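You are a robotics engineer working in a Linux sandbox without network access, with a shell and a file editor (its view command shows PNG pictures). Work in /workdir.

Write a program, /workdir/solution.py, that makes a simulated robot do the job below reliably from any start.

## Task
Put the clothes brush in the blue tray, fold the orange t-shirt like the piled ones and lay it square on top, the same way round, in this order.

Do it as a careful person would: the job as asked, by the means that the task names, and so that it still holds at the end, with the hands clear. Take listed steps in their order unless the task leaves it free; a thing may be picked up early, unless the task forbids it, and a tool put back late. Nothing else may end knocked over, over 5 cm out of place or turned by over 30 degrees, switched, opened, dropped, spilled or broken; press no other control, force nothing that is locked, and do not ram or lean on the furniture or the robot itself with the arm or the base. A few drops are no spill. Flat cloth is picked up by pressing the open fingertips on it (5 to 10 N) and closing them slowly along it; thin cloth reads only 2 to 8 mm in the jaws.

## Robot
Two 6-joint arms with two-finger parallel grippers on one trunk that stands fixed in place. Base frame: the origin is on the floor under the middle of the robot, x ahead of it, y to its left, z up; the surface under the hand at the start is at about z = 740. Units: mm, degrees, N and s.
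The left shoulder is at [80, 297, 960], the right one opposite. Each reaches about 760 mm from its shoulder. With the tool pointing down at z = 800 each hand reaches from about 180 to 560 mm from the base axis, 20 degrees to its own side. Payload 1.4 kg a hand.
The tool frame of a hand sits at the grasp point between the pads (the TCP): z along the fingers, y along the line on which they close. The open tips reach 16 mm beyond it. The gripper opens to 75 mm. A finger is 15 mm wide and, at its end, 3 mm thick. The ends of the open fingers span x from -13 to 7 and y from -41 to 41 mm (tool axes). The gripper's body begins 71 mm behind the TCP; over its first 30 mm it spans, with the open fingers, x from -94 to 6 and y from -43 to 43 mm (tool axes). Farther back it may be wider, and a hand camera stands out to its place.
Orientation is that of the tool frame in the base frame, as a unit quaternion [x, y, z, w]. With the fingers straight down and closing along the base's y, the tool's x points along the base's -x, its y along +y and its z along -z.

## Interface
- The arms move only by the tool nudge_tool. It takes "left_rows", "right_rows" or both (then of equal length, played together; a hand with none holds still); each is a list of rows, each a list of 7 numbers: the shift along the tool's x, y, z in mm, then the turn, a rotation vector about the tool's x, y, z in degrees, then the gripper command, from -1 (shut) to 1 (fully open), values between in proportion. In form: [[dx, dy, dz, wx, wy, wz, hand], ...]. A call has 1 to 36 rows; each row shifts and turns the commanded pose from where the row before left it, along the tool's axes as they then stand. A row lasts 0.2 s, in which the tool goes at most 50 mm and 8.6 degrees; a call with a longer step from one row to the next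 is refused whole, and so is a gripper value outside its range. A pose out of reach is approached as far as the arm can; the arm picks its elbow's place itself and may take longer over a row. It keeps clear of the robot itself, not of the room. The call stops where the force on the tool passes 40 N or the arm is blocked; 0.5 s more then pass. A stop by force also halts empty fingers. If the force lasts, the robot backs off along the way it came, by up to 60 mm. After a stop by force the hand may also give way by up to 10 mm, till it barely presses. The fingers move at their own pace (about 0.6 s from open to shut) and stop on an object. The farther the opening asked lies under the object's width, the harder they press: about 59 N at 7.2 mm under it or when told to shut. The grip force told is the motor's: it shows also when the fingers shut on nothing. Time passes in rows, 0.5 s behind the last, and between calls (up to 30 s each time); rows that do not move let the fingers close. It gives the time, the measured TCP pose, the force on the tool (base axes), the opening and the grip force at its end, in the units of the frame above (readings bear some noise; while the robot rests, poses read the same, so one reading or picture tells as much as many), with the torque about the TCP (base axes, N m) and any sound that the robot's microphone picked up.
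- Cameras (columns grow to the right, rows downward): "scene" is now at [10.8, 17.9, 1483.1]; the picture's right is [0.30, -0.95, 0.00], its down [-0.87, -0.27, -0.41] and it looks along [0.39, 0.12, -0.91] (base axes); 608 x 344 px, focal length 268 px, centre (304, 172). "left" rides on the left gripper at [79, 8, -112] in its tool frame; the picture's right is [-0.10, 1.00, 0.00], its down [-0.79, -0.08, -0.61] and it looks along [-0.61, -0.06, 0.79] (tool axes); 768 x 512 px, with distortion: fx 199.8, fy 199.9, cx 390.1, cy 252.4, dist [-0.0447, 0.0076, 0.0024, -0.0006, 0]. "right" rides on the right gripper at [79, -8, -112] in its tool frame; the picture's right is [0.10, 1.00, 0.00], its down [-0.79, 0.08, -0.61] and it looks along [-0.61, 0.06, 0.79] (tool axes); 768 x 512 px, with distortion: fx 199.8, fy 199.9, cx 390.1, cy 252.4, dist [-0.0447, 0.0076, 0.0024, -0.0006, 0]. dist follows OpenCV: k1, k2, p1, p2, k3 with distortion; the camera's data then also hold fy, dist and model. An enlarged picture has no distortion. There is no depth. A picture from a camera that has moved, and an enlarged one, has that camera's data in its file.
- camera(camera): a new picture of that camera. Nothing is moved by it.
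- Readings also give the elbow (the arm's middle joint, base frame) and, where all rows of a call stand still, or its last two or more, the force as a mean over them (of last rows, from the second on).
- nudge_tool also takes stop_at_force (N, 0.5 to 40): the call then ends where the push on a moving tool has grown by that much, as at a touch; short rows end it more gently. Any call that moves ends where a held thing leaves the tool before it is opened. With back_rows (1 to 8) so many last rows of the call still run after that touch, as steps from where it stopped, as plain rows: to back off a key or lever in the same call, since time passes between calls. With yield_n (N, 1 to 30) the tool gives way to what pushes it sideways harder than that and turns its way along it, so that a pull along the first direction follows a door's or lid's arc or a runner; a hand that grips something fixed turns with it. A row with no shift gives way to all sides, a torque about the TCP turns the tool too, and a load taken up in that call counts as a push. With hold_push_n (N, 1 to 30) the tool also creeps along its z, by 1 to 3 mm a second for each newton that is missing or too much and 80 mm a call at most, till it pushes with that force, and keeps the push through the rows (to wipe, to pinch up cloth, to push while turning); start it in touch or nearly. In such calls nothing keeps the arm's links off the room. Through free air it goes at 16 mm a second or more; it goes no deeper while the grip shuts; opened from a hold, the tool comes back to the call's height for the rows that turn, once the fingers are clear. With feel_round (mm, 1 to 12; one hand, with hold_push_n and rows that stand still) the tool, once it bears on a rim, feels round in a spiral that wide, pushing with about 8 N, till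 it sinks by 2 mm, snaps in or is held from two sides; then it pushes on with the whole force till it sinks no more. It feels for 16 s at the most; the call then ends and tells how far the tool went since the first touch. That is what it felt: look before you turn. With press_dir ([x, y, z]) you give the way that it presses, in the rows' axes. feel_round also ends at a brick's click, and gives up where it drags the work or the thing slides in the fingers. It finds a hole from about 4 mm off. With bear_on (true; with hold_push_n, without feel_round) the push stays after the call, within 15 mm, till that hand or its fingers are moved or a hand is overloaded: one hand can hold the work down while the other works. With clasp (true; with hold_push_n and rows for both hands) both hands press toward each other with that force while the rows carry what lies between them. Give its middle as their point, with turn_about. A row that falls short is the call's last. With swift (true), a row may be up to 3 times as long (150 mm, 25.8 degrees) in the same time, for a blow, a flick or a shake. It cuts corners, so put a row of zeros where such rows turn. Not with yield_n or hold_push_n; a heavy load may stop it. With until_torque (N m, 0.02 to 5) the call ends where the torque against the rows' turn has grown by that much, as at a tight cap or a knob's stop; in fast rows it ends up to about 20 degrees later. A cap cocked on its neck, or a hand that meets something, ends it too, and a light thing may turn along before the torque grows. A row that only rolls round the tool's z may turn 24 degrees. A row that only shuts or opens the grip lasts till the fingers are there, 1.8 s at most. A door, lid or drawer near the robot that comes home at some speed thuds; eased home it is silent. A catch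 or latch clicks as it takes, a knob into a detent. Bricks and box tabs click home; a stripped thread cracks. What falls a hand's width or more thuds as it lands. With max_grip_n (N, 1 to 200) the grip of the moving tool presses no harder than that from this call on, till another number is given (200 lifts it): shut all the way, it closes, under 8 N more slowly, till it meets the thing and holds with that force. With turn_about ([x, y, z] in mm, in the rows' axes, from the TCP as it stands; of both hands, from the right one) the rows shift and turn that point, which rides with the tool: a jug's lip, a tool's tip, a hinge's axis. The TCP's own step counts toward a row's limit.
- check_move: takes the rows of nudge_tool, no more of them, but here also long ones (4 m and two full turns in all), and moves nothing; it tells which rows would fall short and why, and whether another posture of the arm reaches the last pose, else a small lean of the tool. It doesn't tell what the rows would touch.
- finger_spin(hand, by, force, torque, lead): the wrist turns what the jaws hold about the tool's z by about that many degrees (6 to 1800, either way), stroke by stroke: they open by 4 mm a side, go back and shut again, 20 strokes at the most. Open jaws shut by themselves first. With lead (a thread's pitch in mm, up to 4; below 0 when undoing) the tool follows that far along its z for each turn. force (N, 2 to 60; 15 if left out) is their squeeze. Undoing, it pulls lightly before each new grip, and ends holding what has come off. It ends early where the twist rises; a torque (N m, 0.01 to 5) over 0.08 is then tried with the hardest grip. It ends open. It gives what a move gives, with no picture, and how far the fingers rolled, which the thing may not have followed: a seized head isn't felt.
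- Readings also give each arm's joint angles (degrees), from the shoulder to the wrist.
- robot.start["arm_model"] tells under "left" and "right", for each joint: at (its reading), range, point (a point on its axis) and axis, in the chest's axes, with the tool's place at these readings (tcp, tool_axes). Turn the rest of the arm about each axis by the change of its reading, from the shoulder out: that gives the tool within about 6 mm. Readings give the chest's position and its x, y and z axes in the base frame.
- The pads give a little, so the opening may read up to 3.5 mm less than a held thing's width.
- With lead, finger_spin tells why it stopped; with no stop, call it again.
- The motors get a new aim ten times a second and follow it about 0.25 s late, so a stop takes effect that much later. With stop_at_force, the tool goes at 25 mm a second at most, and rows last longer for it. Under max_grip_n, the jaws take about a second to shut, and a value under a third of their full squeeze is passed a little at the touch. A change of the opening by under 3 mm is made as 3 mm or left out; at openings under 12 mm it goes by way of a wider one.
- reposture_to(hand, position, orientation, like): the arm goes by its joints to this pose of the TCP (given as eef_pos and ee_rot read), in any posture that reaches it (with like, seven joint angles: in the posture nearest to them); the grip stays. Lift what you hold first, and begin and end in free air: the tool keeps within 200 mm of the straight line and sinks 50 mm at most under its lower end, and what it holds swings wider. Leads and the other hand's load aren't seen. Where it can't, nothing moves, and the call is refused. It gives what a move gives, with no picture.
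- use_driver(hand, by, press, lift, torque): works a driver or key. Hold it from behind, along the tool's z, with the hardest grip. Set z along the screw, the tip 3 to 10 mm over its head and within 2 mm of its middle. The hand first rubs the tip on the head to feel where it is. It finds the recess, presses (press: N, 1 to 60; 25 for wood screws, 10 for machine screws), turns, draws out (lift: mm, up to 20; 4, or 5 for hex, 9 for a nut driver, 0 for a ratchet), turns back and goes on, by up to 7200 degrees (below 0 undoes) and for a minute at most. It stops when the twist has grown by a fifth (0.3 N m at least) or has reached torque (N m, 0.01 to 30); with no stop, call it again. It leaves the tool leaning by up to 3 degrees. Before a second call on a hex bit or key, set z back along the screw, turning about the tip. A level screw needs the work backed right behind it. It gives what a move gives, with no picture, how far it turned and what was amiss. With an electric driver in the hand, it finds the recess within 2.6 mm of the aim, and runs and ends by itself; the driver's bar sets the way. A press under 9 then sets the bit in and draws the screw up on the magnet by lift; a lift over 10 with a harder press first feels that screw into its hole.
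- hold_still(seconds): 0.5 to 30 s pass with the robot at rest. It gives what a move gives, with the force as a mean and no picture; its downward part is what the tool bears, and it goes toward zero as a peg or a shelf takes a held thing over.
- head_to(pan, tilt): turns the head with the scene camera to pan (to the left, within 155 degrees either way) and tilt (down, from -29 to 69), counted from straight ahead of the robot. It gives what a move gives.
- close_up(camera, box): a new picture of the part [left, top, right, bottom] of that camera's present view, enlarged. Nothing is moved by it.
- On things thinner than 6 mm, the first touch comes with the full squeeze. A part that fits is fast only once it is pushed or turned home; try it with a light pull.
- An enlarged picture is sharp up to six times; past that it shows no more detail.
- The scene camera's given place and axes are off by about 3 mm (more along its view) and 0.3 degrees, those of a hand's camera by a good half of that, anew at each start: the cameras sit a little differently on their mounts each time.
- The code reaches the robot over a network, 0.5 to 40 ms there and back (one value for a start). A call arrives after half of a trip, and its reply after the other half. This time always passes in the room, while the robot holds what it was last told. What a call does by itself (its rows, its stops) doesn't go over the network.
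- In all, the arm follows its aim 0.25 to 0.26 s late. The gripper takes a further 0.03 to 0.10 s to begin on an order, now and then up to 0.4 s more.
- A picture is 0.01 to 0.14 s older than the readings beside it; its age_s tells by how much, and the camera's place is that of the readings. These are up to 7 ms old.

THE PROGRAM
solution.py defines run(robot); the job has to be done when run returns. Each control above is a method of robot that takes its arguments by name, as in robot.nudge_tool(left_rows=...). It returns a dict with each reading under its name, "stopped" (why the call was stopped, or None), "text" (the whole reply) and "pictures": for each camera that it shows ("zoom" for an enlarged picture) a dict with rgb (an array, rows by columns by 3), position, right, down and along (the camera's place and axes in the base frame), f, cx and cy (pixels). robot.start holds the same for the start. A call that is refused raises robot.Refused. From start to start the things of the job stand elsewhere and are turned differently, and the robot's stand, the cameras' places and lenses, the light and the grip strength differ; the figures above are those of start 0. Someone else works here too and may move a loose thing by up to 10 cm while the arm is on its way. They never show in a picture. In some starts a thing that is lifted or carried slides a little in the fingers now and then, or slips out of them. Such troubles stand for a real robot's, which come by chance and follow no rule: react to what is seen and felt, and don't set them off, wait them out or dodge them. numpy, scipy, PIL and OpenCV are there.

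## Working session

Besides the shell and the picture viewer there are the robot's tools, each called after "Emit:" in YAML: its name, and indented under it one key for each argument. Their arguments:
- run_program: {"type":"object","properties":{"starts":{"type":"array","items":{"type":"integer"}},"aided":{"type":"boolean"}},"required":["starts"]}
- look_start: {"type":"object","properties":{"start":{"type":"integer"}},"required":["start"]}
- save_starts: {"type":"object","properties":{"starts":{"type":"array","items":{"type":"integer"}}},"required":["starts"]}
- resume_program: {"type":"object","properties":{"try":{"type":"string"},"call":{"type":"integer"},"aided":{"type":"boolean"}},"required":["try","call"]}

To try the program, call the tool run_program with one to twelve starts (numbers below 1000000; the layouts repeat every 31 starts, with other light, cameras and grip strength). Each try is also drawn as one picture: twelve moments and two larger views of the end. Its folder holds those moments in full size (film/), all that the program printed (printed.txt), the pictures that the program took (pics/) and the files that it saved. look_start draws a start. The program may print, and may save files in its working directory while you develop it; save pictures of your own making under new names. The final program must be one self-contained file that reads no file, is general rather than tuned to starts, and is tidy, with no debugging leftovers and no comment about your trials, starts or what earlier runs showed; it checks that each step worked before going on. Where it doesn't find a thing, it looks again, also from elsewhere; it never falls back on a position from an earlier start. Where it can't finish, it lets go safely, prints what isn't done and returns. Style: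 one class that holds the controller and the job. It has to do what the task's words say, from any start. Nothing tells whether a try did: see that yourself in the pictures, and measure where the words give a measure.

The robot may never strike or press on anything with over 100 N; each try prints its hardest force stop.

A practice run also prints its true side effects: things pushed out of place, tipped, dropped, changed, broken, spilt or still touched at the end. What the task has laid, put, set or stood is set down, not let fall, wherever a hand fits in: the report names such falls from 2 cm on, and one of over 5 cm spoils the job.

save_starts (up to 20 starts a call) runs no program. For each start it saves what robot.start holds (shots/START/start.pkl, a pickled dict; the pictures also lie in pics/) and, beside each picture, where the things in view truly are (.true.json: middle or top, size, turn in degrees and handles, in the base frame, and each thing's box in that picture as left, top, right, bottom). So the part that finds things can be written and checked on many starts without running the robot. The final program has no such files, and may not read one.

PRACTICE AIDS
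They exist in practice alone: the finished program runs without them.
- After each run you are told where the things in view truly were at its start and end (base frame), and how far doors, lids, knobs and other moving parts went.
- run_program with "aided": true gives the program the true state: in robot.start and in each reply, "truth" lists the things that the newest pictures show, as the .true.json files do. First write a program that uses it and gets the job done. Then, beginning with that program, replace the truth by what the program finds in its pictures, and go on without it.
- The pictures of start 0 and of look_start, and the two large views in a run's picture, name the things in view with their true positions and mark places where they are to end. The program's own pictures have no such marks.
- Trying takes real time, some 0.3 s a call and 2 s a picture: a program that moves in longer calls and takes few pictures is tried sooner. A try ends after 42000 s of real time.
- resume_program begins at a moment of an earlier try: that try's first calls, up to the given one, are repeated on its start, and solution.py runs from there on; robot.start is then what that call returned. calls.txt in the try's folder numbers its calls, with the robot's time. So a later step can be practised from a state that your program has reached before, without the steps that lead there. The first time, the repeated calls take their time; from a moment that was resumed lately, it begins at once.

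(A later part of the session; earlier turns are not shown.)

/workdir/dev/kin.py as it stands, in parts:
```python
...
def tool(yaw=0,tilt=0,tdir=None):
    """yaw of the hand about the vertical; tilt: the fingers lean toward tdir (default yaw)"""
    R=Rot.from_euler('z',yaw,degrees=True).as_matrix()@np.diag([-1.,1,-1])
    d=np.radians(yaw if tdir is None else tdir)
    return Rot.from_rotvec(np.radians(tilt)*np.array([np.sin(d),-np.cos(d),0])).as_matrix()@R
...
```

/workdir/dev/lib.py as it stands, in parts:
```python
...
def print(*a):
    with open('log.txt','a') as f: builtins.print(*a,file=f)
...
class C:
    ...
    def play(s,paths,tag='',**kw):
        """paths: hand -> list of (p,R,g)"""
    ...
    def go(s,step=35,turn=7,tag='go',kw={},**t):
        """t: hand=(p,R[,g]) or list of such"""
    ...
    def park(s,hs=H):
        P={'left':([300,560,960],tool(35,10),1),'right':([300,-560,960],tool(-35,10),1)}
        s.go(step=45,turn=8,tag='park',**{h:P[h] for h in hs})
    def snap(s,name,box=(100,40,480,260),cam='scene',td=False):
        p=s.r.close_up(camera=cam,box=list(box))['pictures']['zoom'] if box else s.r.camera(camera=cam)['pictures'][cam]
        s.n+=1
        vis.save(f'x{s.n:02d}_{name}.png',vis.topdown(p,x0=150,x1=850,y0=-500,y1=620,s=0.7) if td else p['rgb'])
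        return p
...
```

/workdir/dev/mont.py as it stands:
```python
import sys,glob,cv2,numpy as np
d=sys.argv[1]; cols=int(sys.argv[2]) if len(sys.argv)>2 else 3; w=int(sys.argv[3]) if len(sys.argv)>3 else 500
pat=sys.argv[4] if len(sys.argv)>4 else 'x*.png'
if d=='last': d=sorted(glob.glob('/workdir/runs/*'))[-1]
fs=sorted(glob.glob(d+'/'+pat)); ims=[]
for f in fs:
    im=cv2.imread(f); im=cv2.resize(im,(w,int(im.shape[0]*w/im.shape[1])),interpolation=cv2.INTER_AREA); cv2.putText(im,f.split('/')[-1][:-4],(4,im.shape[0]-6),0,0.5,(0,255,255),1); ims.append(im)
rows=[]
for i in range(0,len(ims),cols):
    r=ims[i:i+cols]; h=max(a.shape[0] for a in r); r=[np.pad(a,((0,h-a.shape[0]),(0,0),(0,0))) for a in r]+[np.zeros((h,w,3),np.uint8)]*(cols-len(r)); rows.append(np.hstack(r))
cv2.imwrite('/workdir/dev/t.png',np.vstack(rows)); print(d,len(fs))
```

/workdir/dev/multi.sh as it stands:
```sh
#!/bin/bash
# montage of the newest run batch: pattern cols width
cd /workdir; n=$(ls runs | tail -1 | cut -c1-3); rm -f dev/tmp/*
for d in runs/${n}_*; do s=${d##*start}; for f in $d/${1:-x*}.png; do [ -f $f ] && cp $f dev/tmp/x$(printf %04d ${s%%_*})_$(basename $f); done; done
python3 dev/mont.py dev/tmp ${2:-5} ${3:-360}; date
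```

Emit:
run_program:
  starts: [31,62,93,124]
  aided: true

```text
start 31: the program ran to its end; ended at 52 s after 44 calls; force stops 0; side effects: none; picture: runs/008_start31/film.png
truly, at the start (base frame, mm): clothes brush middle [325.0, -70.0, 757.0], turned 168.0 degrees; tee tray top [603.0, -215.0, 744.0], turned -129.0 degrees; orange t-shirt middle [454.0, 240.0, 742.0], its own corners (two of the hem, then the upper outer ends) [[204.0, 45.0, 742.0], [185.0, 409.0, 743.0], [567.0, 521.0, 743.0], [595.0, -27.0, 743.0]], the middle of its top edge [678.0, 252.0, 742.0], 100% lying open; folded club shirt middle [323.0, -282.0, 771.0], turned -86.0 degrees; folded club shirt middle [324.0, -288.0, 750.0], turned -89.0 degrees; blue tray middle [603.0, -215.0, 751.0], turned -129.0 degrees
truly, at the end (base frame, mm): clothes brush middle [325.0, -70.0, 757.0], turned 168.0 degrees; tee tray top [603.0, -215.0, 744.0], turned -129.0 degrees; orange t-shirt middle [466.0, 291.0, 750.0], its own corners (two of the hem, then the upper outer ends) [[318.0, 57.0, 742.0], [191.0, 389.0, 742.0], [573.0, 513.0, 742.0], [600.0, 281.0, 759.0]], the middle of its top edge [674.0, 241.0, 742.0], 67% lying open; paper tape roll middle [224.0, 560.0, 752.0], turned -90.0 degrees; remote middle [249.0, -620.0, 749.0], turned -10.0 degrees; preamp middle [389.0, -630.0, 751.0], turned -98.0 degrees; mailer left inner wall middle [306.0, -741.0, 741.0], turned to 0.0 degrees (shut 90.0, open 0.0); mailer left wall top middle [306.0, -775.0, 741.0], turned to 0.0 degrees (shut 90.0, open 0.0); mailer left outer wall middle [306.0, -810.0, 741.0], turned to -0.0 degrees (shut 90.0, open 0.0); folded club shirt middle [323.0, -282.0, 771.0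], turned -86.0 degrees; folded club shirt middle [324.0, -288.0, 750.0], turned -89.0 degrees; mailer left front ear middle [217.0, -819.0, 741.0], turned to -0.0 degrees (shut 90.0, open 0.0); mailer left back ear middle [395.0, -819.0, 741.0], turned to 0.0 degrees (shut 90.0, open 0.0); badge carton middle [614.0, -420.0, 770.0], turned -90.0 degrees; mailer left lid wing middle [486.0, -830.0, 741.0], turned to 0.0 degrees (shut 90.0, open 0.0); mailer middle [306.0, -940.0, 741.0], turned -90.0 degrees
truly, parts that move: mailer left inner wall turns from 90 (shut) to 0 (open) degrees: 0 at the start, 0 to 0 on the way, 0 at the end; mailer left wall top turns from 90 (shut) to 0 (open) degrees: 0 at the start, 0 to 0 on the way, 0 at the end; mailer left outer wall turns from 90 (shut) to 0 (open) degrees: -0 at the start, -0 to -0 on the way, -0 at the end; mailer left front ear turns from 90 (shut) to 0 (open) degrees: -0 at the start, -0 to -0 on the way, -0 at the end; mailer left back ear turns from 90 (shut) to 0 (open) degrees: 0 at the start, 0 to 0 on the way, 0 at the end; mailer left lid wing turns from 90 (shut) to 0 (open) degrees: 0 at the start, 0 to 0 on the way, 0 at the end; room door lever turns from 0 (shut) to 40 (open) degrees: -0 at the start, -0 to -0 on the way, -0 at the end

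start 62: the program ran to its end; ended at 55 s after 28 calls; force stops 0; side effects: none; picture: runs/008_start62/film.png
truly, at the start (base frame, mm): clothes brush middle [325.0, -70.0, 757.0], turned 168.0 degrees; tee tray top [603.0, -215.0, 744.0], turned -129.0 degrees; orange t-shirt middle [454.0, 240.0, 742.0], its own corners (two of the hem, then the upper outer ends) [[204.0, 45.0, 742.0], [185.0, 409.0, 743.0], [567.0, 521.0, 743.0], [595.0, -27.0, 743.0]], the middle of its top edge [678.0, 252.0, 742.0], 100% lying open; folded club shirt middle [323.0, -282.0, 771.0], turned -86.0 degrees; folded club shirt middle [324.0, -288.0, 750.0], turned -89.0 degrees; blue tray middle [603.0, -215.0, 751.0], turned -129.0 degrees; paper tape roll middle [224.0, 560.0, 752.0], turned -90.0 degrees
truly, at the end (base frame, mm): clothes brush middle [325.0, -70.0, 757.0], turned 168.0 degrees; tee tray top [603.0, -215.0, 744.0], turned -129.0 degrees; orange t-shirt middle [457.0, 238.0, 748.0], its own corners (two of the hem, then the upper outer ends) [[250.0, 66.0, 742.0], [233.0, 401.0, 744.0], [572.0, 195.0, 756.0], [575.0, 235.0, 782.0]], the middle of its top edge [676.0, 250.0, 742.0], 60% lying open; remote middle [249.0, -620.0, 749.0], turned -10.0 degrees; paper tape roll middle [224.0, 560.0, 752.0], turned -90.0 degrees; preamp middle [389.0, -630.0, 751.0], turned -98.0 degrees; mailer left inner wall middle [306.0, -741.0, 741.0], turned to 0.0 degrees (shut 90.0, open 0.0); mailer left wall top middle [306.0, -775.0, 741.0], turned to 0.0 degrees (shut 90.0, open 0.0); mailer left outer wall middle [306.0, -810.0, 741.0], turned to -0.0 degrees (shut 90.0, open 0.0); folded club shirt middle [323.0, -282.0, 771.0], turned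 -86.0 degrees; folded club shirt middle [324.0, -288.0, 750.0], turned -89.0 degrees; mailer left front ear middle [217.0, -819.0, 741.0], turned to -0.0 degrees (shut 90.0, open 0.0); mailer left back ear middle [395.0, -819.0, 741.0], turned to 0.0 degrees (shut 90.0, open 0.0); badge carton middle [614.0, -420.0, 770.0], turned -90.0 degrees; mailer left lid wing middle [486.0, -830.0, 741.0], turned to 0.0 degrees (shut 90.0, open 0.0); mailer middle [306.0, -940.0, 741.0], turned -90.0 degrees
truly, parts that move: mailer left inner wall turns from 90 (shut) to 0 (open) degrees: 0 at the start, 0 to 0 on the way, 0 at the end; mailer left wall top turns from 90 (shut) to 0 (open) degrees: 0 at the start, 0 to 0 on the way, 0 at the end; mailer left outer wall turns from 90 (shut) to 0 (open) degrees: -0 at the start, -0 to -0 on the way, -0 at the end; mailer left front ear turns from 90 (shut) to 0 (open) degrees: -0 at the start, -0 to -0 on the way, -0 at the end; mailer left back ear turns from 90 (shut) to 0 (open) degrees: 0 at the start, 0 to 0 on the way, 0 at the end; mailer left lid wing turns from 90 (shut) to 0 (open) degrees: 0 at the start, 0 to 0 on the way, 0 at the end

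start 93: the program ran to its end; ended at 48 s after 28 calls; force stops 0; side effects: none; picture: runs/008_start93/film.png
truly, at the start (base frame, mm): clothes brush middle [325.0, -70.0, 757.0], turned 168.0 degrees; tee tray top [603.0, -215.0, 744.0], turned -129.0 degrees; orange t-shirt middle [454.0, 240.0, 742.0], its own corners (two of the hem, then the upper outer ends) [[204.0, 45.0, 742.0], [185.0, 409.0, 743.0], [567.0, 521.0, 743.0], [595.0, -27.0, 743.0]], the middle of its top edge [678.0, 252.0, 742.0], 100% lying open; folded club shirt middle [323.0, -282.0, 771.0], turned -86.0 degrees; folded club shirt middle [324.0, -288.0, 750.0], turned -89.0 degrees; blue tray middle [603.0, -215.0, 751.0], turned -129.0 degrees
truly, at the end (base frame, mm): clothes brush middle [325.0, -70.0, 757.0], turned 168.0 degrees; tee tray top [603.0, -215.0, 744.0], turned -129.0 degrees; orange t-shirt middle [319.0, 251.0, 755.0], its own corners (two of the hem, then the upper outer ends) [[212.0, 201.0, 746.0], [221.0, 406.0, 745.0], [306.0, 248.0, 744.0], [247.0, 250.0, 747.0]], the middle of its top edge [222.0, 256.0, 767.0], 31% lying open; remote middle [249.0, -620.0, 749.0], turned -10.0 degrees; preamp middle [389.0, -630.0, 751.0], turned -98.0 degrees; paper tape roll middle [224.0, 560.0, 752.0], turned -90.0 degrees; mailer left inner wall middle [306.0, -741.0, 741.0], turned to 0.0 degrees (shut 90.0, open 0.0); mailer left wall top middle [306.0, -775.0, 741.0], turned to 0.0 degrees (shut 90.0, open 0.0); mailer left outer wall middle [306.0, -810.0, 741.0], turned to -0.0 degrees (shut 90.0, open 0.0); folded club shirt middle [323.0, -282.0, 771.0], turned -86.0 degrees; folded club shirt middle [324.0, -288.0, 750.0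], turned -89.0 degrees; mailer left front ear middle [217.0, -819.0, 741.0], turned to -0.0 degrees (shut 90.0, open 0.0); mailer left back ear middle [395.0, -819.0, 741.0], turned to 0.0 degrees (shut 90.0, open 0.0); badge carton middle [614.0, -420.0, 770.0], turned -90.0 degrees; mailer left lid wing middle [486.0, -830.0, 741.0], turned to 0.0 degrees (shut 90.0, open 0.0); mailer middle [306.0, -940.0, 741.0], turned -90.0 degrees
truly, parts that move: mailer left inner wall turns from 90 (shut) to 0 (open) degrees: 0 at the start, 0 to 0 on the way, 0 at the end; mailer left back ear turns from 90 (shut) to 0 (open) degrees: 0 at the start, 0 to 0 on the way, 0 at the end; mailer left lid wing turns from 90 (shut) to 0 (open) degrees: 0 at the start, 0 to 0 on the way, 0 at the end; mailer left wall top turns from 90 (shut) to 0 (open) degrees: 0 at the start, 0 to 0 on the way, 0 at the end; mailer left outer wall turns from 90 (shut) to 0 (open) degrees: -0 at the start, -0 to -0 on the way, -0 at the end; room door lever turns from 0 (shut) to 40 (open) degrees: -0 at the start, -0 to -0 on the way, -0 at the end; mailer back wall turns from 90 (shut) to 0 (open) degrees: -0 at the start, -0 to -0 on the way, -0 at the end; mailer left front ear turns from 90 (shut) to 0 (open) degrees: -0 at the start, -0 to -0 on the way, -0 at the end

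start 124: the program ran to its end; ended at 49 s after 28 calls; force stops 0; side effects: none; picture: runs/008_start124/film.png
truly, at the start (base frame, mm): clothes brush middle [325.0, -70.0, 757.0], turned 168.0 degrees; tee tray top [603.0, -215.0, 744.0], turned -129.0 degrees; orange t-shirt middle [454.0, 240.0, 742.0], its own corners (two of the hem, then the upper outer ends) [[204.0, 45.0, 742.0], [185.0, 409.0, 743.0], [567.0, 521.0, 743.0], [595.0, -27.0, 743.0]], the middle of its top edge [678.0, 252.0, 742.0], 100% lying open; folded club shirt middle [323.0, -282.0, 771.0], turned -86.0 degrees; folded club shirt middle [324.0, -288.0, 750.0], turned -89.0 degrees; blue tray middle [603.0, -215.0, 751.0], turned -129.0 degrees; paper tape roll middle [224.0, 560.0, 752.0], turned -90.0 degrees
truly, at the end (base frame, mm): clothes brush middle [325.0, -70.0, 757.0], turned 168.0 degrees; tee tray top [603.0, -215.0, 744.0], turned -129.0 degrees; orange t-shirt middle [320.0, 229.0, 756.0], its own corners (two of the hem, then the upper outer ends) [[253.0, 66.0, 742.0], [232.0, 396.0, 745.0], [266.0, 172.0, 754.0], [273.0, 233.0, 745.0]], the middle of its top edge [236.0, 229.0, 763.0], 31% lying open; remote middle [249.0, -620.0, 749.0], turned -10.0 degrees; preamp middle [389.0, -630.0, 751.0], turned -98.0 degrees; mailer left inner wall middle [306.0, -741.0, 741.0], turned to 0.0 degrees (shut 90.0, open 0.0); mailer left wall top middle [306.0, -775.0, 741.0], turned to 0.0 degrees (shut 90.0, open 0.0); mailer left outer wall middle [306.0, -810.0, 741.0], turned to -0.0 degrees (shut 90.0, open 0.0); folded club shirt middle [323.0, -282.0, 771.0], turned -86.0 degrees; paper tape roll middle [224.0, 560.0, 752.0],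 turned -90.0 degrees; folded club shirt middle [324.0, -288.0, 750.0], turned -89.0 degrees; mailer left front ear middle [217.0, -819.0, 741.0], turned to -0.0 degrees (shut 90.0, open 0.0); mailer left back ear middle [395.0, -819.0, 741.0], turned to 0.0 degrees (shut 90.0, open 0.0); badge carton middle [614.0, -420.0, 770.0], turned -90.0 degrees; mailer left lid wing middle [486.0, -830.0, 741.0], turned to 0.0 degrees (shut 90.0, open 0.0); mailer middle [306.0, -940.0, 741.0], turned -90.0 degrees
truly, parts that move: mailer left inner wall turns from 90 (shut) to 0 (open) degrees: 0 at the start, 0 to 0 on the way, 0 at the end; mailer left back ear turns from 90 (shut) to 0 (open) degrees: 0 at the start, 0 to 0 on the way, 0 at the end; mailer left lid wing turns from 90 (shut) to 0 (open) degrees: 0 at the start, 0 to 0 on the way, 0 at the end; mailer left wall top turns from 90 (shut) to 0 (open) degrees: 0 at the start, 0 to 0 on the way, 0 at the end; mailer left outer wall turns from 90 (shut) to 0 (open) degrees: -0 at the start, -0 to -0 on the way, -0 at the end; room door lever turns from 0 (shut) to 40 (open) degrees: -0 at the start, -0 to -0 on the way, -0 at the end; mailer left front ear turns from 90 (shut) to 0 (open) degrees: -0 at the start, -0 to -0 on the way, -0 at the end
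```

```bash
cd /workdir; dev/multi.sh 'x*_[shmp]*' 5 330; grep -h -E '!|edge|strip|^[0-9]' runs/008*/log.txt | cut -c1-220
```

```text
dev/tmp 21
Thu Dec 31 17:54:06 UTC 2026
edge [-9.33170506e-02  1.37040638e+02]
edge [ 1.21871310e-01 -1.36602057e+02]
strip len 486 width near/far [273. 169.] O [199. 230.] ang 2.5
      ! left hand out of reach, approached as far as the arm can: row 9 (row 9: the arm would meet the robot's body; short by 13.0 mm and 0.0 degrees)
      ! left hand out of reach, approached as far as the arm can: row 4 (row 4: the arm would meet the robot's body; short by 28.0 mm and 0.0 degrees)
      ! left hand out of reach, approached as far as the arm can: row 1 (row 1: the arm would meet the robot's body; short by 43.0 mm and 4.0 degrees)
260 0 every row is in reach
260 90 every row is in reach
230 0 every row is in reach
230 90 left hand would fall short: row 2 (row 2: joint 6 at its end (1 is at the shoulder); short by 28.0 mm and 0.0 degrees; no clear posture reaches the last pose from here; it does with the tool turned by [-15.0, 0.0,
200 0 every row is in reach
200 90 left hand would fall short: row 2 (row 2: joint 6 at its end (1 is at the shoulder); short by 57.0 mm and 0.0 degrees; no clear posture reaches the last pose from here; it does with the tool turned by [0.0, 30.0, 
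180 0 every row is in reach
180 90 left hand would fall short: row 2 (row 2: joint 6 at its end (1 is at the shoulder); short by 78.0 mm and 0.0 degrees; no clear posture reaches the last pose from here)
160 0 left hand would fall short: row 2 (row 2: the arm would meet the robot's body; short by 12.0 mm and 0.0 degrees; no clear posture reaches the last pose from here; it does with the tool turned by [0.0, 30.0, 0.0] de
160 90 left hand would fall short: row 2 (row 2: joint 6 at its end (1 is at the shoulder); short by 97.0 mm and 0.0 degrees; no clear posture reaches the last pose from here)
140 0 left hand would fall short: row 2 (row 2: the arm would meet the robot's body; short by 31.0 mm and 0.0 degrees; no clear posture reaches the last pose from here)
140 90 left hand would fall short: row 2 (row 2: joint 6 at its end (1 is at the shoulder); short by 117.0 mm and 0.0 degrees; no clear posture reaches the last pose from here)
120 0 left hand would fall short: row 2 (row 2: the arm would meet the robot's body; short by 51.0 mm and 0.0 degrees; no clear posture reaches the last pose from here)
120 90 left hand would fall short: row 2 (row 2: joint 6 at its end (1 is at the shoulder); short by 138.0 mm and 0.0 degrees; no clear posture reaches the last pose from here)
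      ! left hand out of reach, approached as far as the arm can: row 11 (row 11: joint 4 at its end (1 is at the shoulder); short by 21.0 mm and 3.0 degrees)
edge [  0.26794305 144.04985646]
edge [   0.32512071 -152.00829127]
strip len 449 width near/far [321. 216.] O [234. 205.] ang 25.3
      ! left hand out of reach, approached as far as the arm can: row 13 (row 13: the arm would meet the robot's body; short by 18.0 mm and 5.0 degrees)
edge [-1.27031963e-01  1.46126201e+02]
edge [ 1.18100773e-01 -1.37078047e+02]
strip len 487 width near/far [282. 166.] O [194. 229.] ang 2.5
      ! left hand out of reach, approached as far as the arm can: row 15 (row 15: the arm would meet the robot's body; short by 22.0 mm and 7.0 degrees)
      ! left hand out of reach, approached as far as the arm can: row 7 (row 7: the arm can't take that pose from this posture; short by 29.0 mm and 1.0 degrees)
      ! left hand out of reach, approached as far as the arm can: row 3 (row 3: joint 4 at its end (1 is at the shoulder); short by 19.0 mm and 0.0 degrees)
edge [-8.92894811e-02  1.46888701e+02]
edge [-2.43132337e-02 -8.84545916e+01]
strip len 495 width near/far [232. 206.] O [198. 278.] ang -0.7
      ! left hand out of reach, approached as far as the arm can: row 8 (row 8: the arm would meet the robot's body; short by 5.0 mm and 0.0 degrees)
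```

View /workdir/dev/t.png

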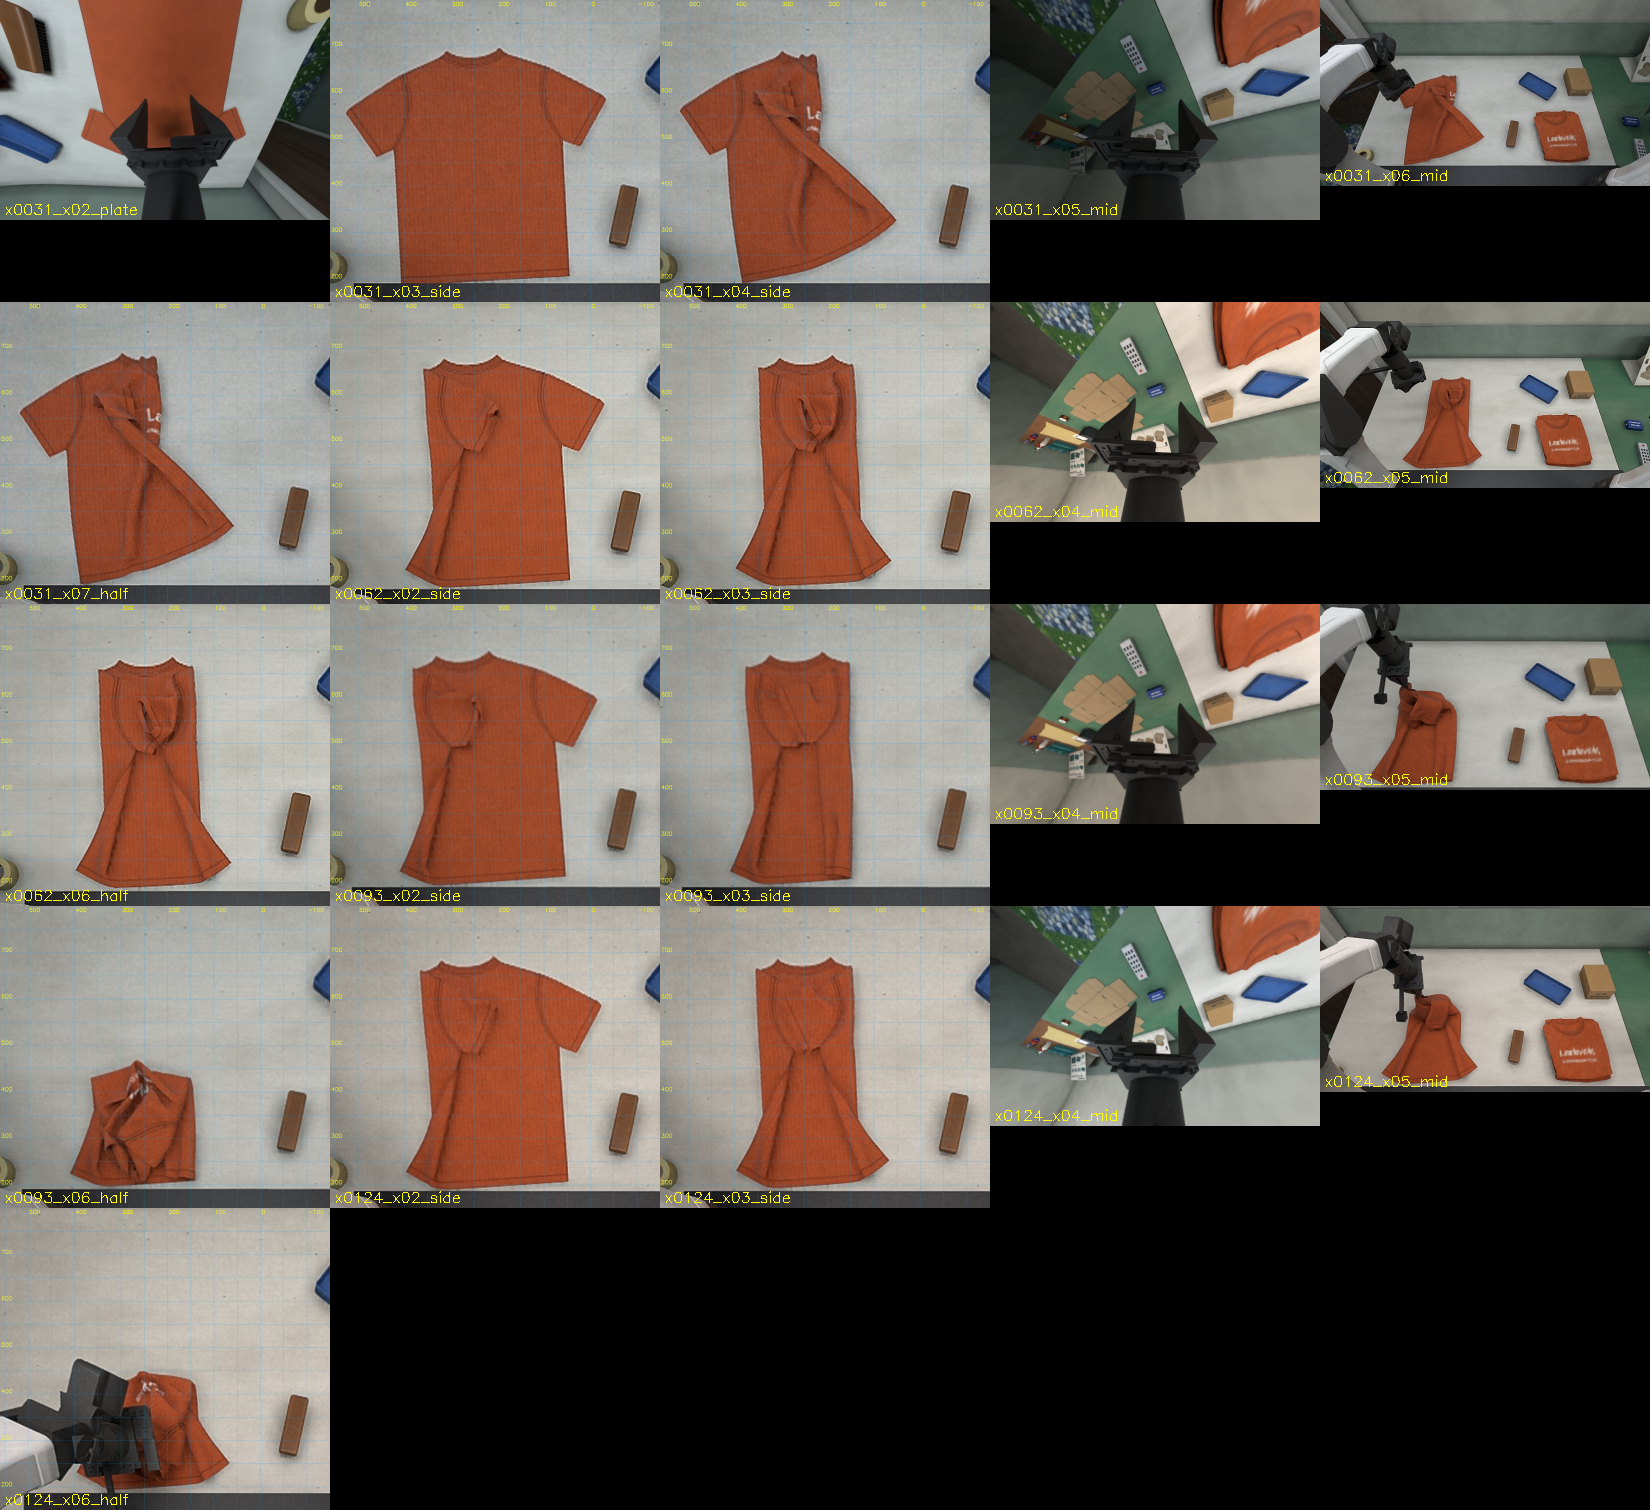

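```bash
cd /workdir; cat > solution.py <<'E'
import sys; sys.path.insert(0,'/workdir/dev')
from lib import *
import re
def run(robot):
    c=C(robot); c.park()
    def probe(h,poses):
        p,R=c.cmd[h]; rows=[]
        for q,T in poses:
            rows.append([float(a) for a in list(R.T@(np.array(q)-p))+list(Rot.from_matrix(R.T@T).as_rotvec(degrees=True))+[-1]]); p,R=np.array(q,float),T
        t=robot.check_move(**{h+'_rows':rows})['text']; m=re.search(r'\(row (\d+): ([^;]*); short by ([\d.]+) mm and ([\d.]+)',t)
        return (int(m[1]),m[2][:32],float(m[3])) if m else t
    c.play({h:[c.cmd[h]+(-1,)] for h in H})
    for y in (300,150,0):
      for z in (760,800,850,900,950,1000):
        out=[]
        for yaw,tilt in ((0,0),(-90,0),(-90,40),(0,-20)):
            T=tool(yaw,tilt); r=probe('left',[([380,y,850],T),([380,y,z],T),([60,y,z],T)]); out.append((yaw,tilt,60+r[2] if r[0]==3 else 'X',r[1][:22]))
        print(y,z,out)
    for y,tilt in ((-130,20),(-200,30),(-260,40),(-330,50),(-330,65),(-330,80)):
      for z in (800,850):
        out=[]
        for yaw in (-60,-75,-90,-105):
            T=tool(yaw,tilt); r=probe('left',[([350,y+100,900],T),([280,y,z],T),([60,y,z],T)]); out.append((yaw,60+r[2] if r[0]==3 else 'X',r[1][:22]))
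        print(y,tilt,z,out)
    c.go(left=[([400,100,900],tool(-60,0),1),([400,0,880],tool(-150,15),1)]); c.snap('body',None,'left')
    c.go(left=[([350,0,790],tool(-150,15),1)]); c.snap('body',None,'left')
E
```

```text
(no output)
```

Emit:
run_program:
  starts: [2]
  aided: true

```text
start 2: the program ran to its end; ended at 14 s after 126 calls; force stops 0; side effects: none; picture: runs/009_start2/film.png
truly, at the start (base frame, mm): clothes brush middle [413.0, -229.0, 757.0], turned -29.0 degrees; tee tray top [602.0, -343.0, 744.0], turned -57.0 degrees; orange t-shirt middle [454.0, 90.0, 742.0], its own corners (two of the hem, then the upper outer ends) [[204.0, -105.0, 742.0], [185.0, 259.0, 743.0], [567.0, 371.0, 743.0], [595.0, -177.0, 743.0]], the middle of its top edge [678.0, 102.0, 742.0], 100% lying open; folded club shirt middle [304.0, -424.0, 771.0], turned -90.0 degrees; folded club shirt middle [301.0, -433.0, 750.0], turned -92.0 degrees; blue tray middle [602.0, -343.0, 751.0], turned -57.0 degrees; paper tape roll middle [224.0, 410.0, 752.0], turned -90.0 degrees
truly, at the end (base frame, mm): clothes brush middle [413.0, -229.0, 757.0], turned -29.0 degrees; tee tray top [602.0, -343.0, 744.0], turned -57.0 degrees; orange t-shirt middle [454.0, 90.0, 742.0], its own corners (two of the hem, then the upper outer ends) [[204.0, -105.0, 742.0], [185.0, 259.0, 743.0], [567.0, 371.0, 743.0], [595.0, -177.0, 743.0]], the middle of its top edge [678.0, 102.0, 742.0], 100% lying open; folded club shirt middle [304.0, -424.0, 771.0], turned -90.0 degrees; folded club shirt middle [301.0, -433.0, 750.0], turned -92.0 degrees; remote middle [249.0, -770.0, 749.0], turned -10.0 degrees; preamp middle [389.0, -780.0, 751.0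], turned -98.0 degrees; badge carton middle [614.0, -570.0, 770.0], turned -90.0 degrees; mailer left inner wall middle [306.0, -891.0, 741.0], turned to 0.0 degrees (shut 90.0, open 0.0); blue tray middle [602.0, -343.0, 751.0], turned -57.0 degrees; mailer left wall top middle [306.0, -925.0, 741.0], turned to 0.0 degrees (shut 90.0, open 0.0); paper tape roll middle [224.0, 410.0, 752.0], turned -90.0 degrees
truly, parts that move: mailer left inner wall turns from 90 (shut) to 0 (open) degrees: 0 at the start, 0 to 0 on the way, 0 at the end; mailer left wall top turns from 90 (shut) to 0 (open) degrees: 0 at the start, 0 to 0 on the way, 0 at the end
```

```bash
cd /workdir; dev/multi.sh 'x*' 2 700; grep -h -E '!|^[-0-9]' runs/009*/log.txt | sed "s/the arm would meet the/B/g; s/joint \(.\) at its end (1 /j\1/g; s/'//g" | cut -c1-220
```

```text
dev/tmp 2
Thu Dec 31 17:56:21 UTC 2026
300 760 [(0, 0, 206.0, B), (-90, 0, 209.0, B), (-90, 40, 233.0, j6), (0, -20, 159.0, B)]
300 800 [(0, 0, 216.0, B), (-90, 0, 189.0, B), (-90, 40, 233.0, j6), (0, -20, 180.0, B)]
300 850 [(0, 0, 228.0, B), (-90, 0, 170.0, B), (-90, 40, 233.0, j6), (0, -20, 187.0, B)]
300 900 [(0, 0, 214.0, B), (-90, 0, 165.0, B), (-90, 40, 233.0, j6), (0, -20, 163.0, B)]
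300 950 [(0, 0, 161.0, B), (-90, 0, 134.0, B), (-90, 40, 238.0, j6), (0, -20, X, j4)]
300 1000 [(0, 0, 152.0, j4), (-90, 0, 186.0, j4), (-90, 40, X, j4), (0, -20, X, j4)]
150 760 [(0, 0, 169.0, B), (-90, 0, 209.0, B), (-90, 40, 204.0, B), (0, -20, 158.0, B)]
150 800 [(0, 0, 171.0, B), (-90, 0, 189.0, B), (-90, 40, 202.0, B), (0, -20, 174.0, B)]
150 850 [(0, 0, 171.0, B), (-90, 0, 172.0, B), (-90, 40, 173.0, B), (0, -20, 177.0, B)]
150 900 [(0, 0, X, v), (-90, 0, 77.0, B), (-90, 40, 124.0, B), (0, -20, X, j4)]
150 950 [(0, 0, X, v), (-90, 0, X, v), (-90, 40, 116.0, B), (0, -20, X, j4)]
150 1000 [(0, 0, X, v), (-90, 0, X, v), (-90, 40, X, v), (0, -20, X, j4)]
0 760 [(0, 0, 170.0, B), (-90, 0, 209.0, B), (-90, 40, 204.0, B), (0, -20, X, j4)]
0 800 [(0, 0, 170.0, B), (-90, 0, 191.0, B), (-90, 40, 202.0, B), (0, -20, X, j4)]
0 850 [(0, 0, 170.0, B), (-90, 0, 172.0, B), (-90, 40, 173.0, B), (0, -20, X, j4)]
0 900 [(0, 0, 87.0, B), (-90, 0, X, v), (-90, 40, X, v), (0, -20, X, j4)]
0 950 [(0, 0, X, j4), (-90, 0, X, j4), (-90, 40, X, v), (0, -20, X, j4)]
0 1000 [(0, 0, X, j4), (-90, 0, X, j4), (-90, 40, X, v), (0, -20, X, j4)]
-130 20 800 [(-60, 198.0, B), (-75, 196.0, B), (-90, 190.0, B), (-105, 191.0, B)]
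-130 20 850 [(-60, 172.0, B), (-75, 170.0, B), (-90, 172.0, B), (-105, 172.0, B)]
-200 30 800 [(-60, 239.0, B), (-75, 209.0, B), (-90, 202.0, B), (-105, 191.0, B)]
-200 30 850 [(-60, 175.0, B), (-75, 174.0, B), (-90, 172.0, B), (-105, 172.0, B)]
-260 40 800 [(-60, 244.0, B), (-75, 214.0, B), (-90, 202.0, B), (-105, 191.0, B)]
-260 40 850 [(-60, 179.0, B), (-75, 176.0, B), (-90, 173.0, B), (-105, 171.0, B)]
-330 50 800 [(-60, 247.0, B), (-75, 216.0, B), (-90, 201.0, B), (-105, 189.0, B)]
-330 50 850 [(-60, 245.0, B), (-75, 207.0, B), (-90, 174.0, B), (-105, X, the arm is stretched)]
-330 65 800 [(-60, 233.0, B), (-75, 219.0, B), (-90, 201.0, B), (-105, 188.0, B)]
-330 65 850 [(-60, 247.0, B), (-75, 210.0, B), (-90, 176.0, B), (-105, 171.0, B)]
-330 80 800 [(-60, X, B), (-75, 267.0, B), (-90, 225.0, B), (-105, 186.0, B)]
-330 80 850 [(-60, 238.0, B), (-75, 217.0, B), (-90, 200.0, B), (-105, 181.0, B)]
```

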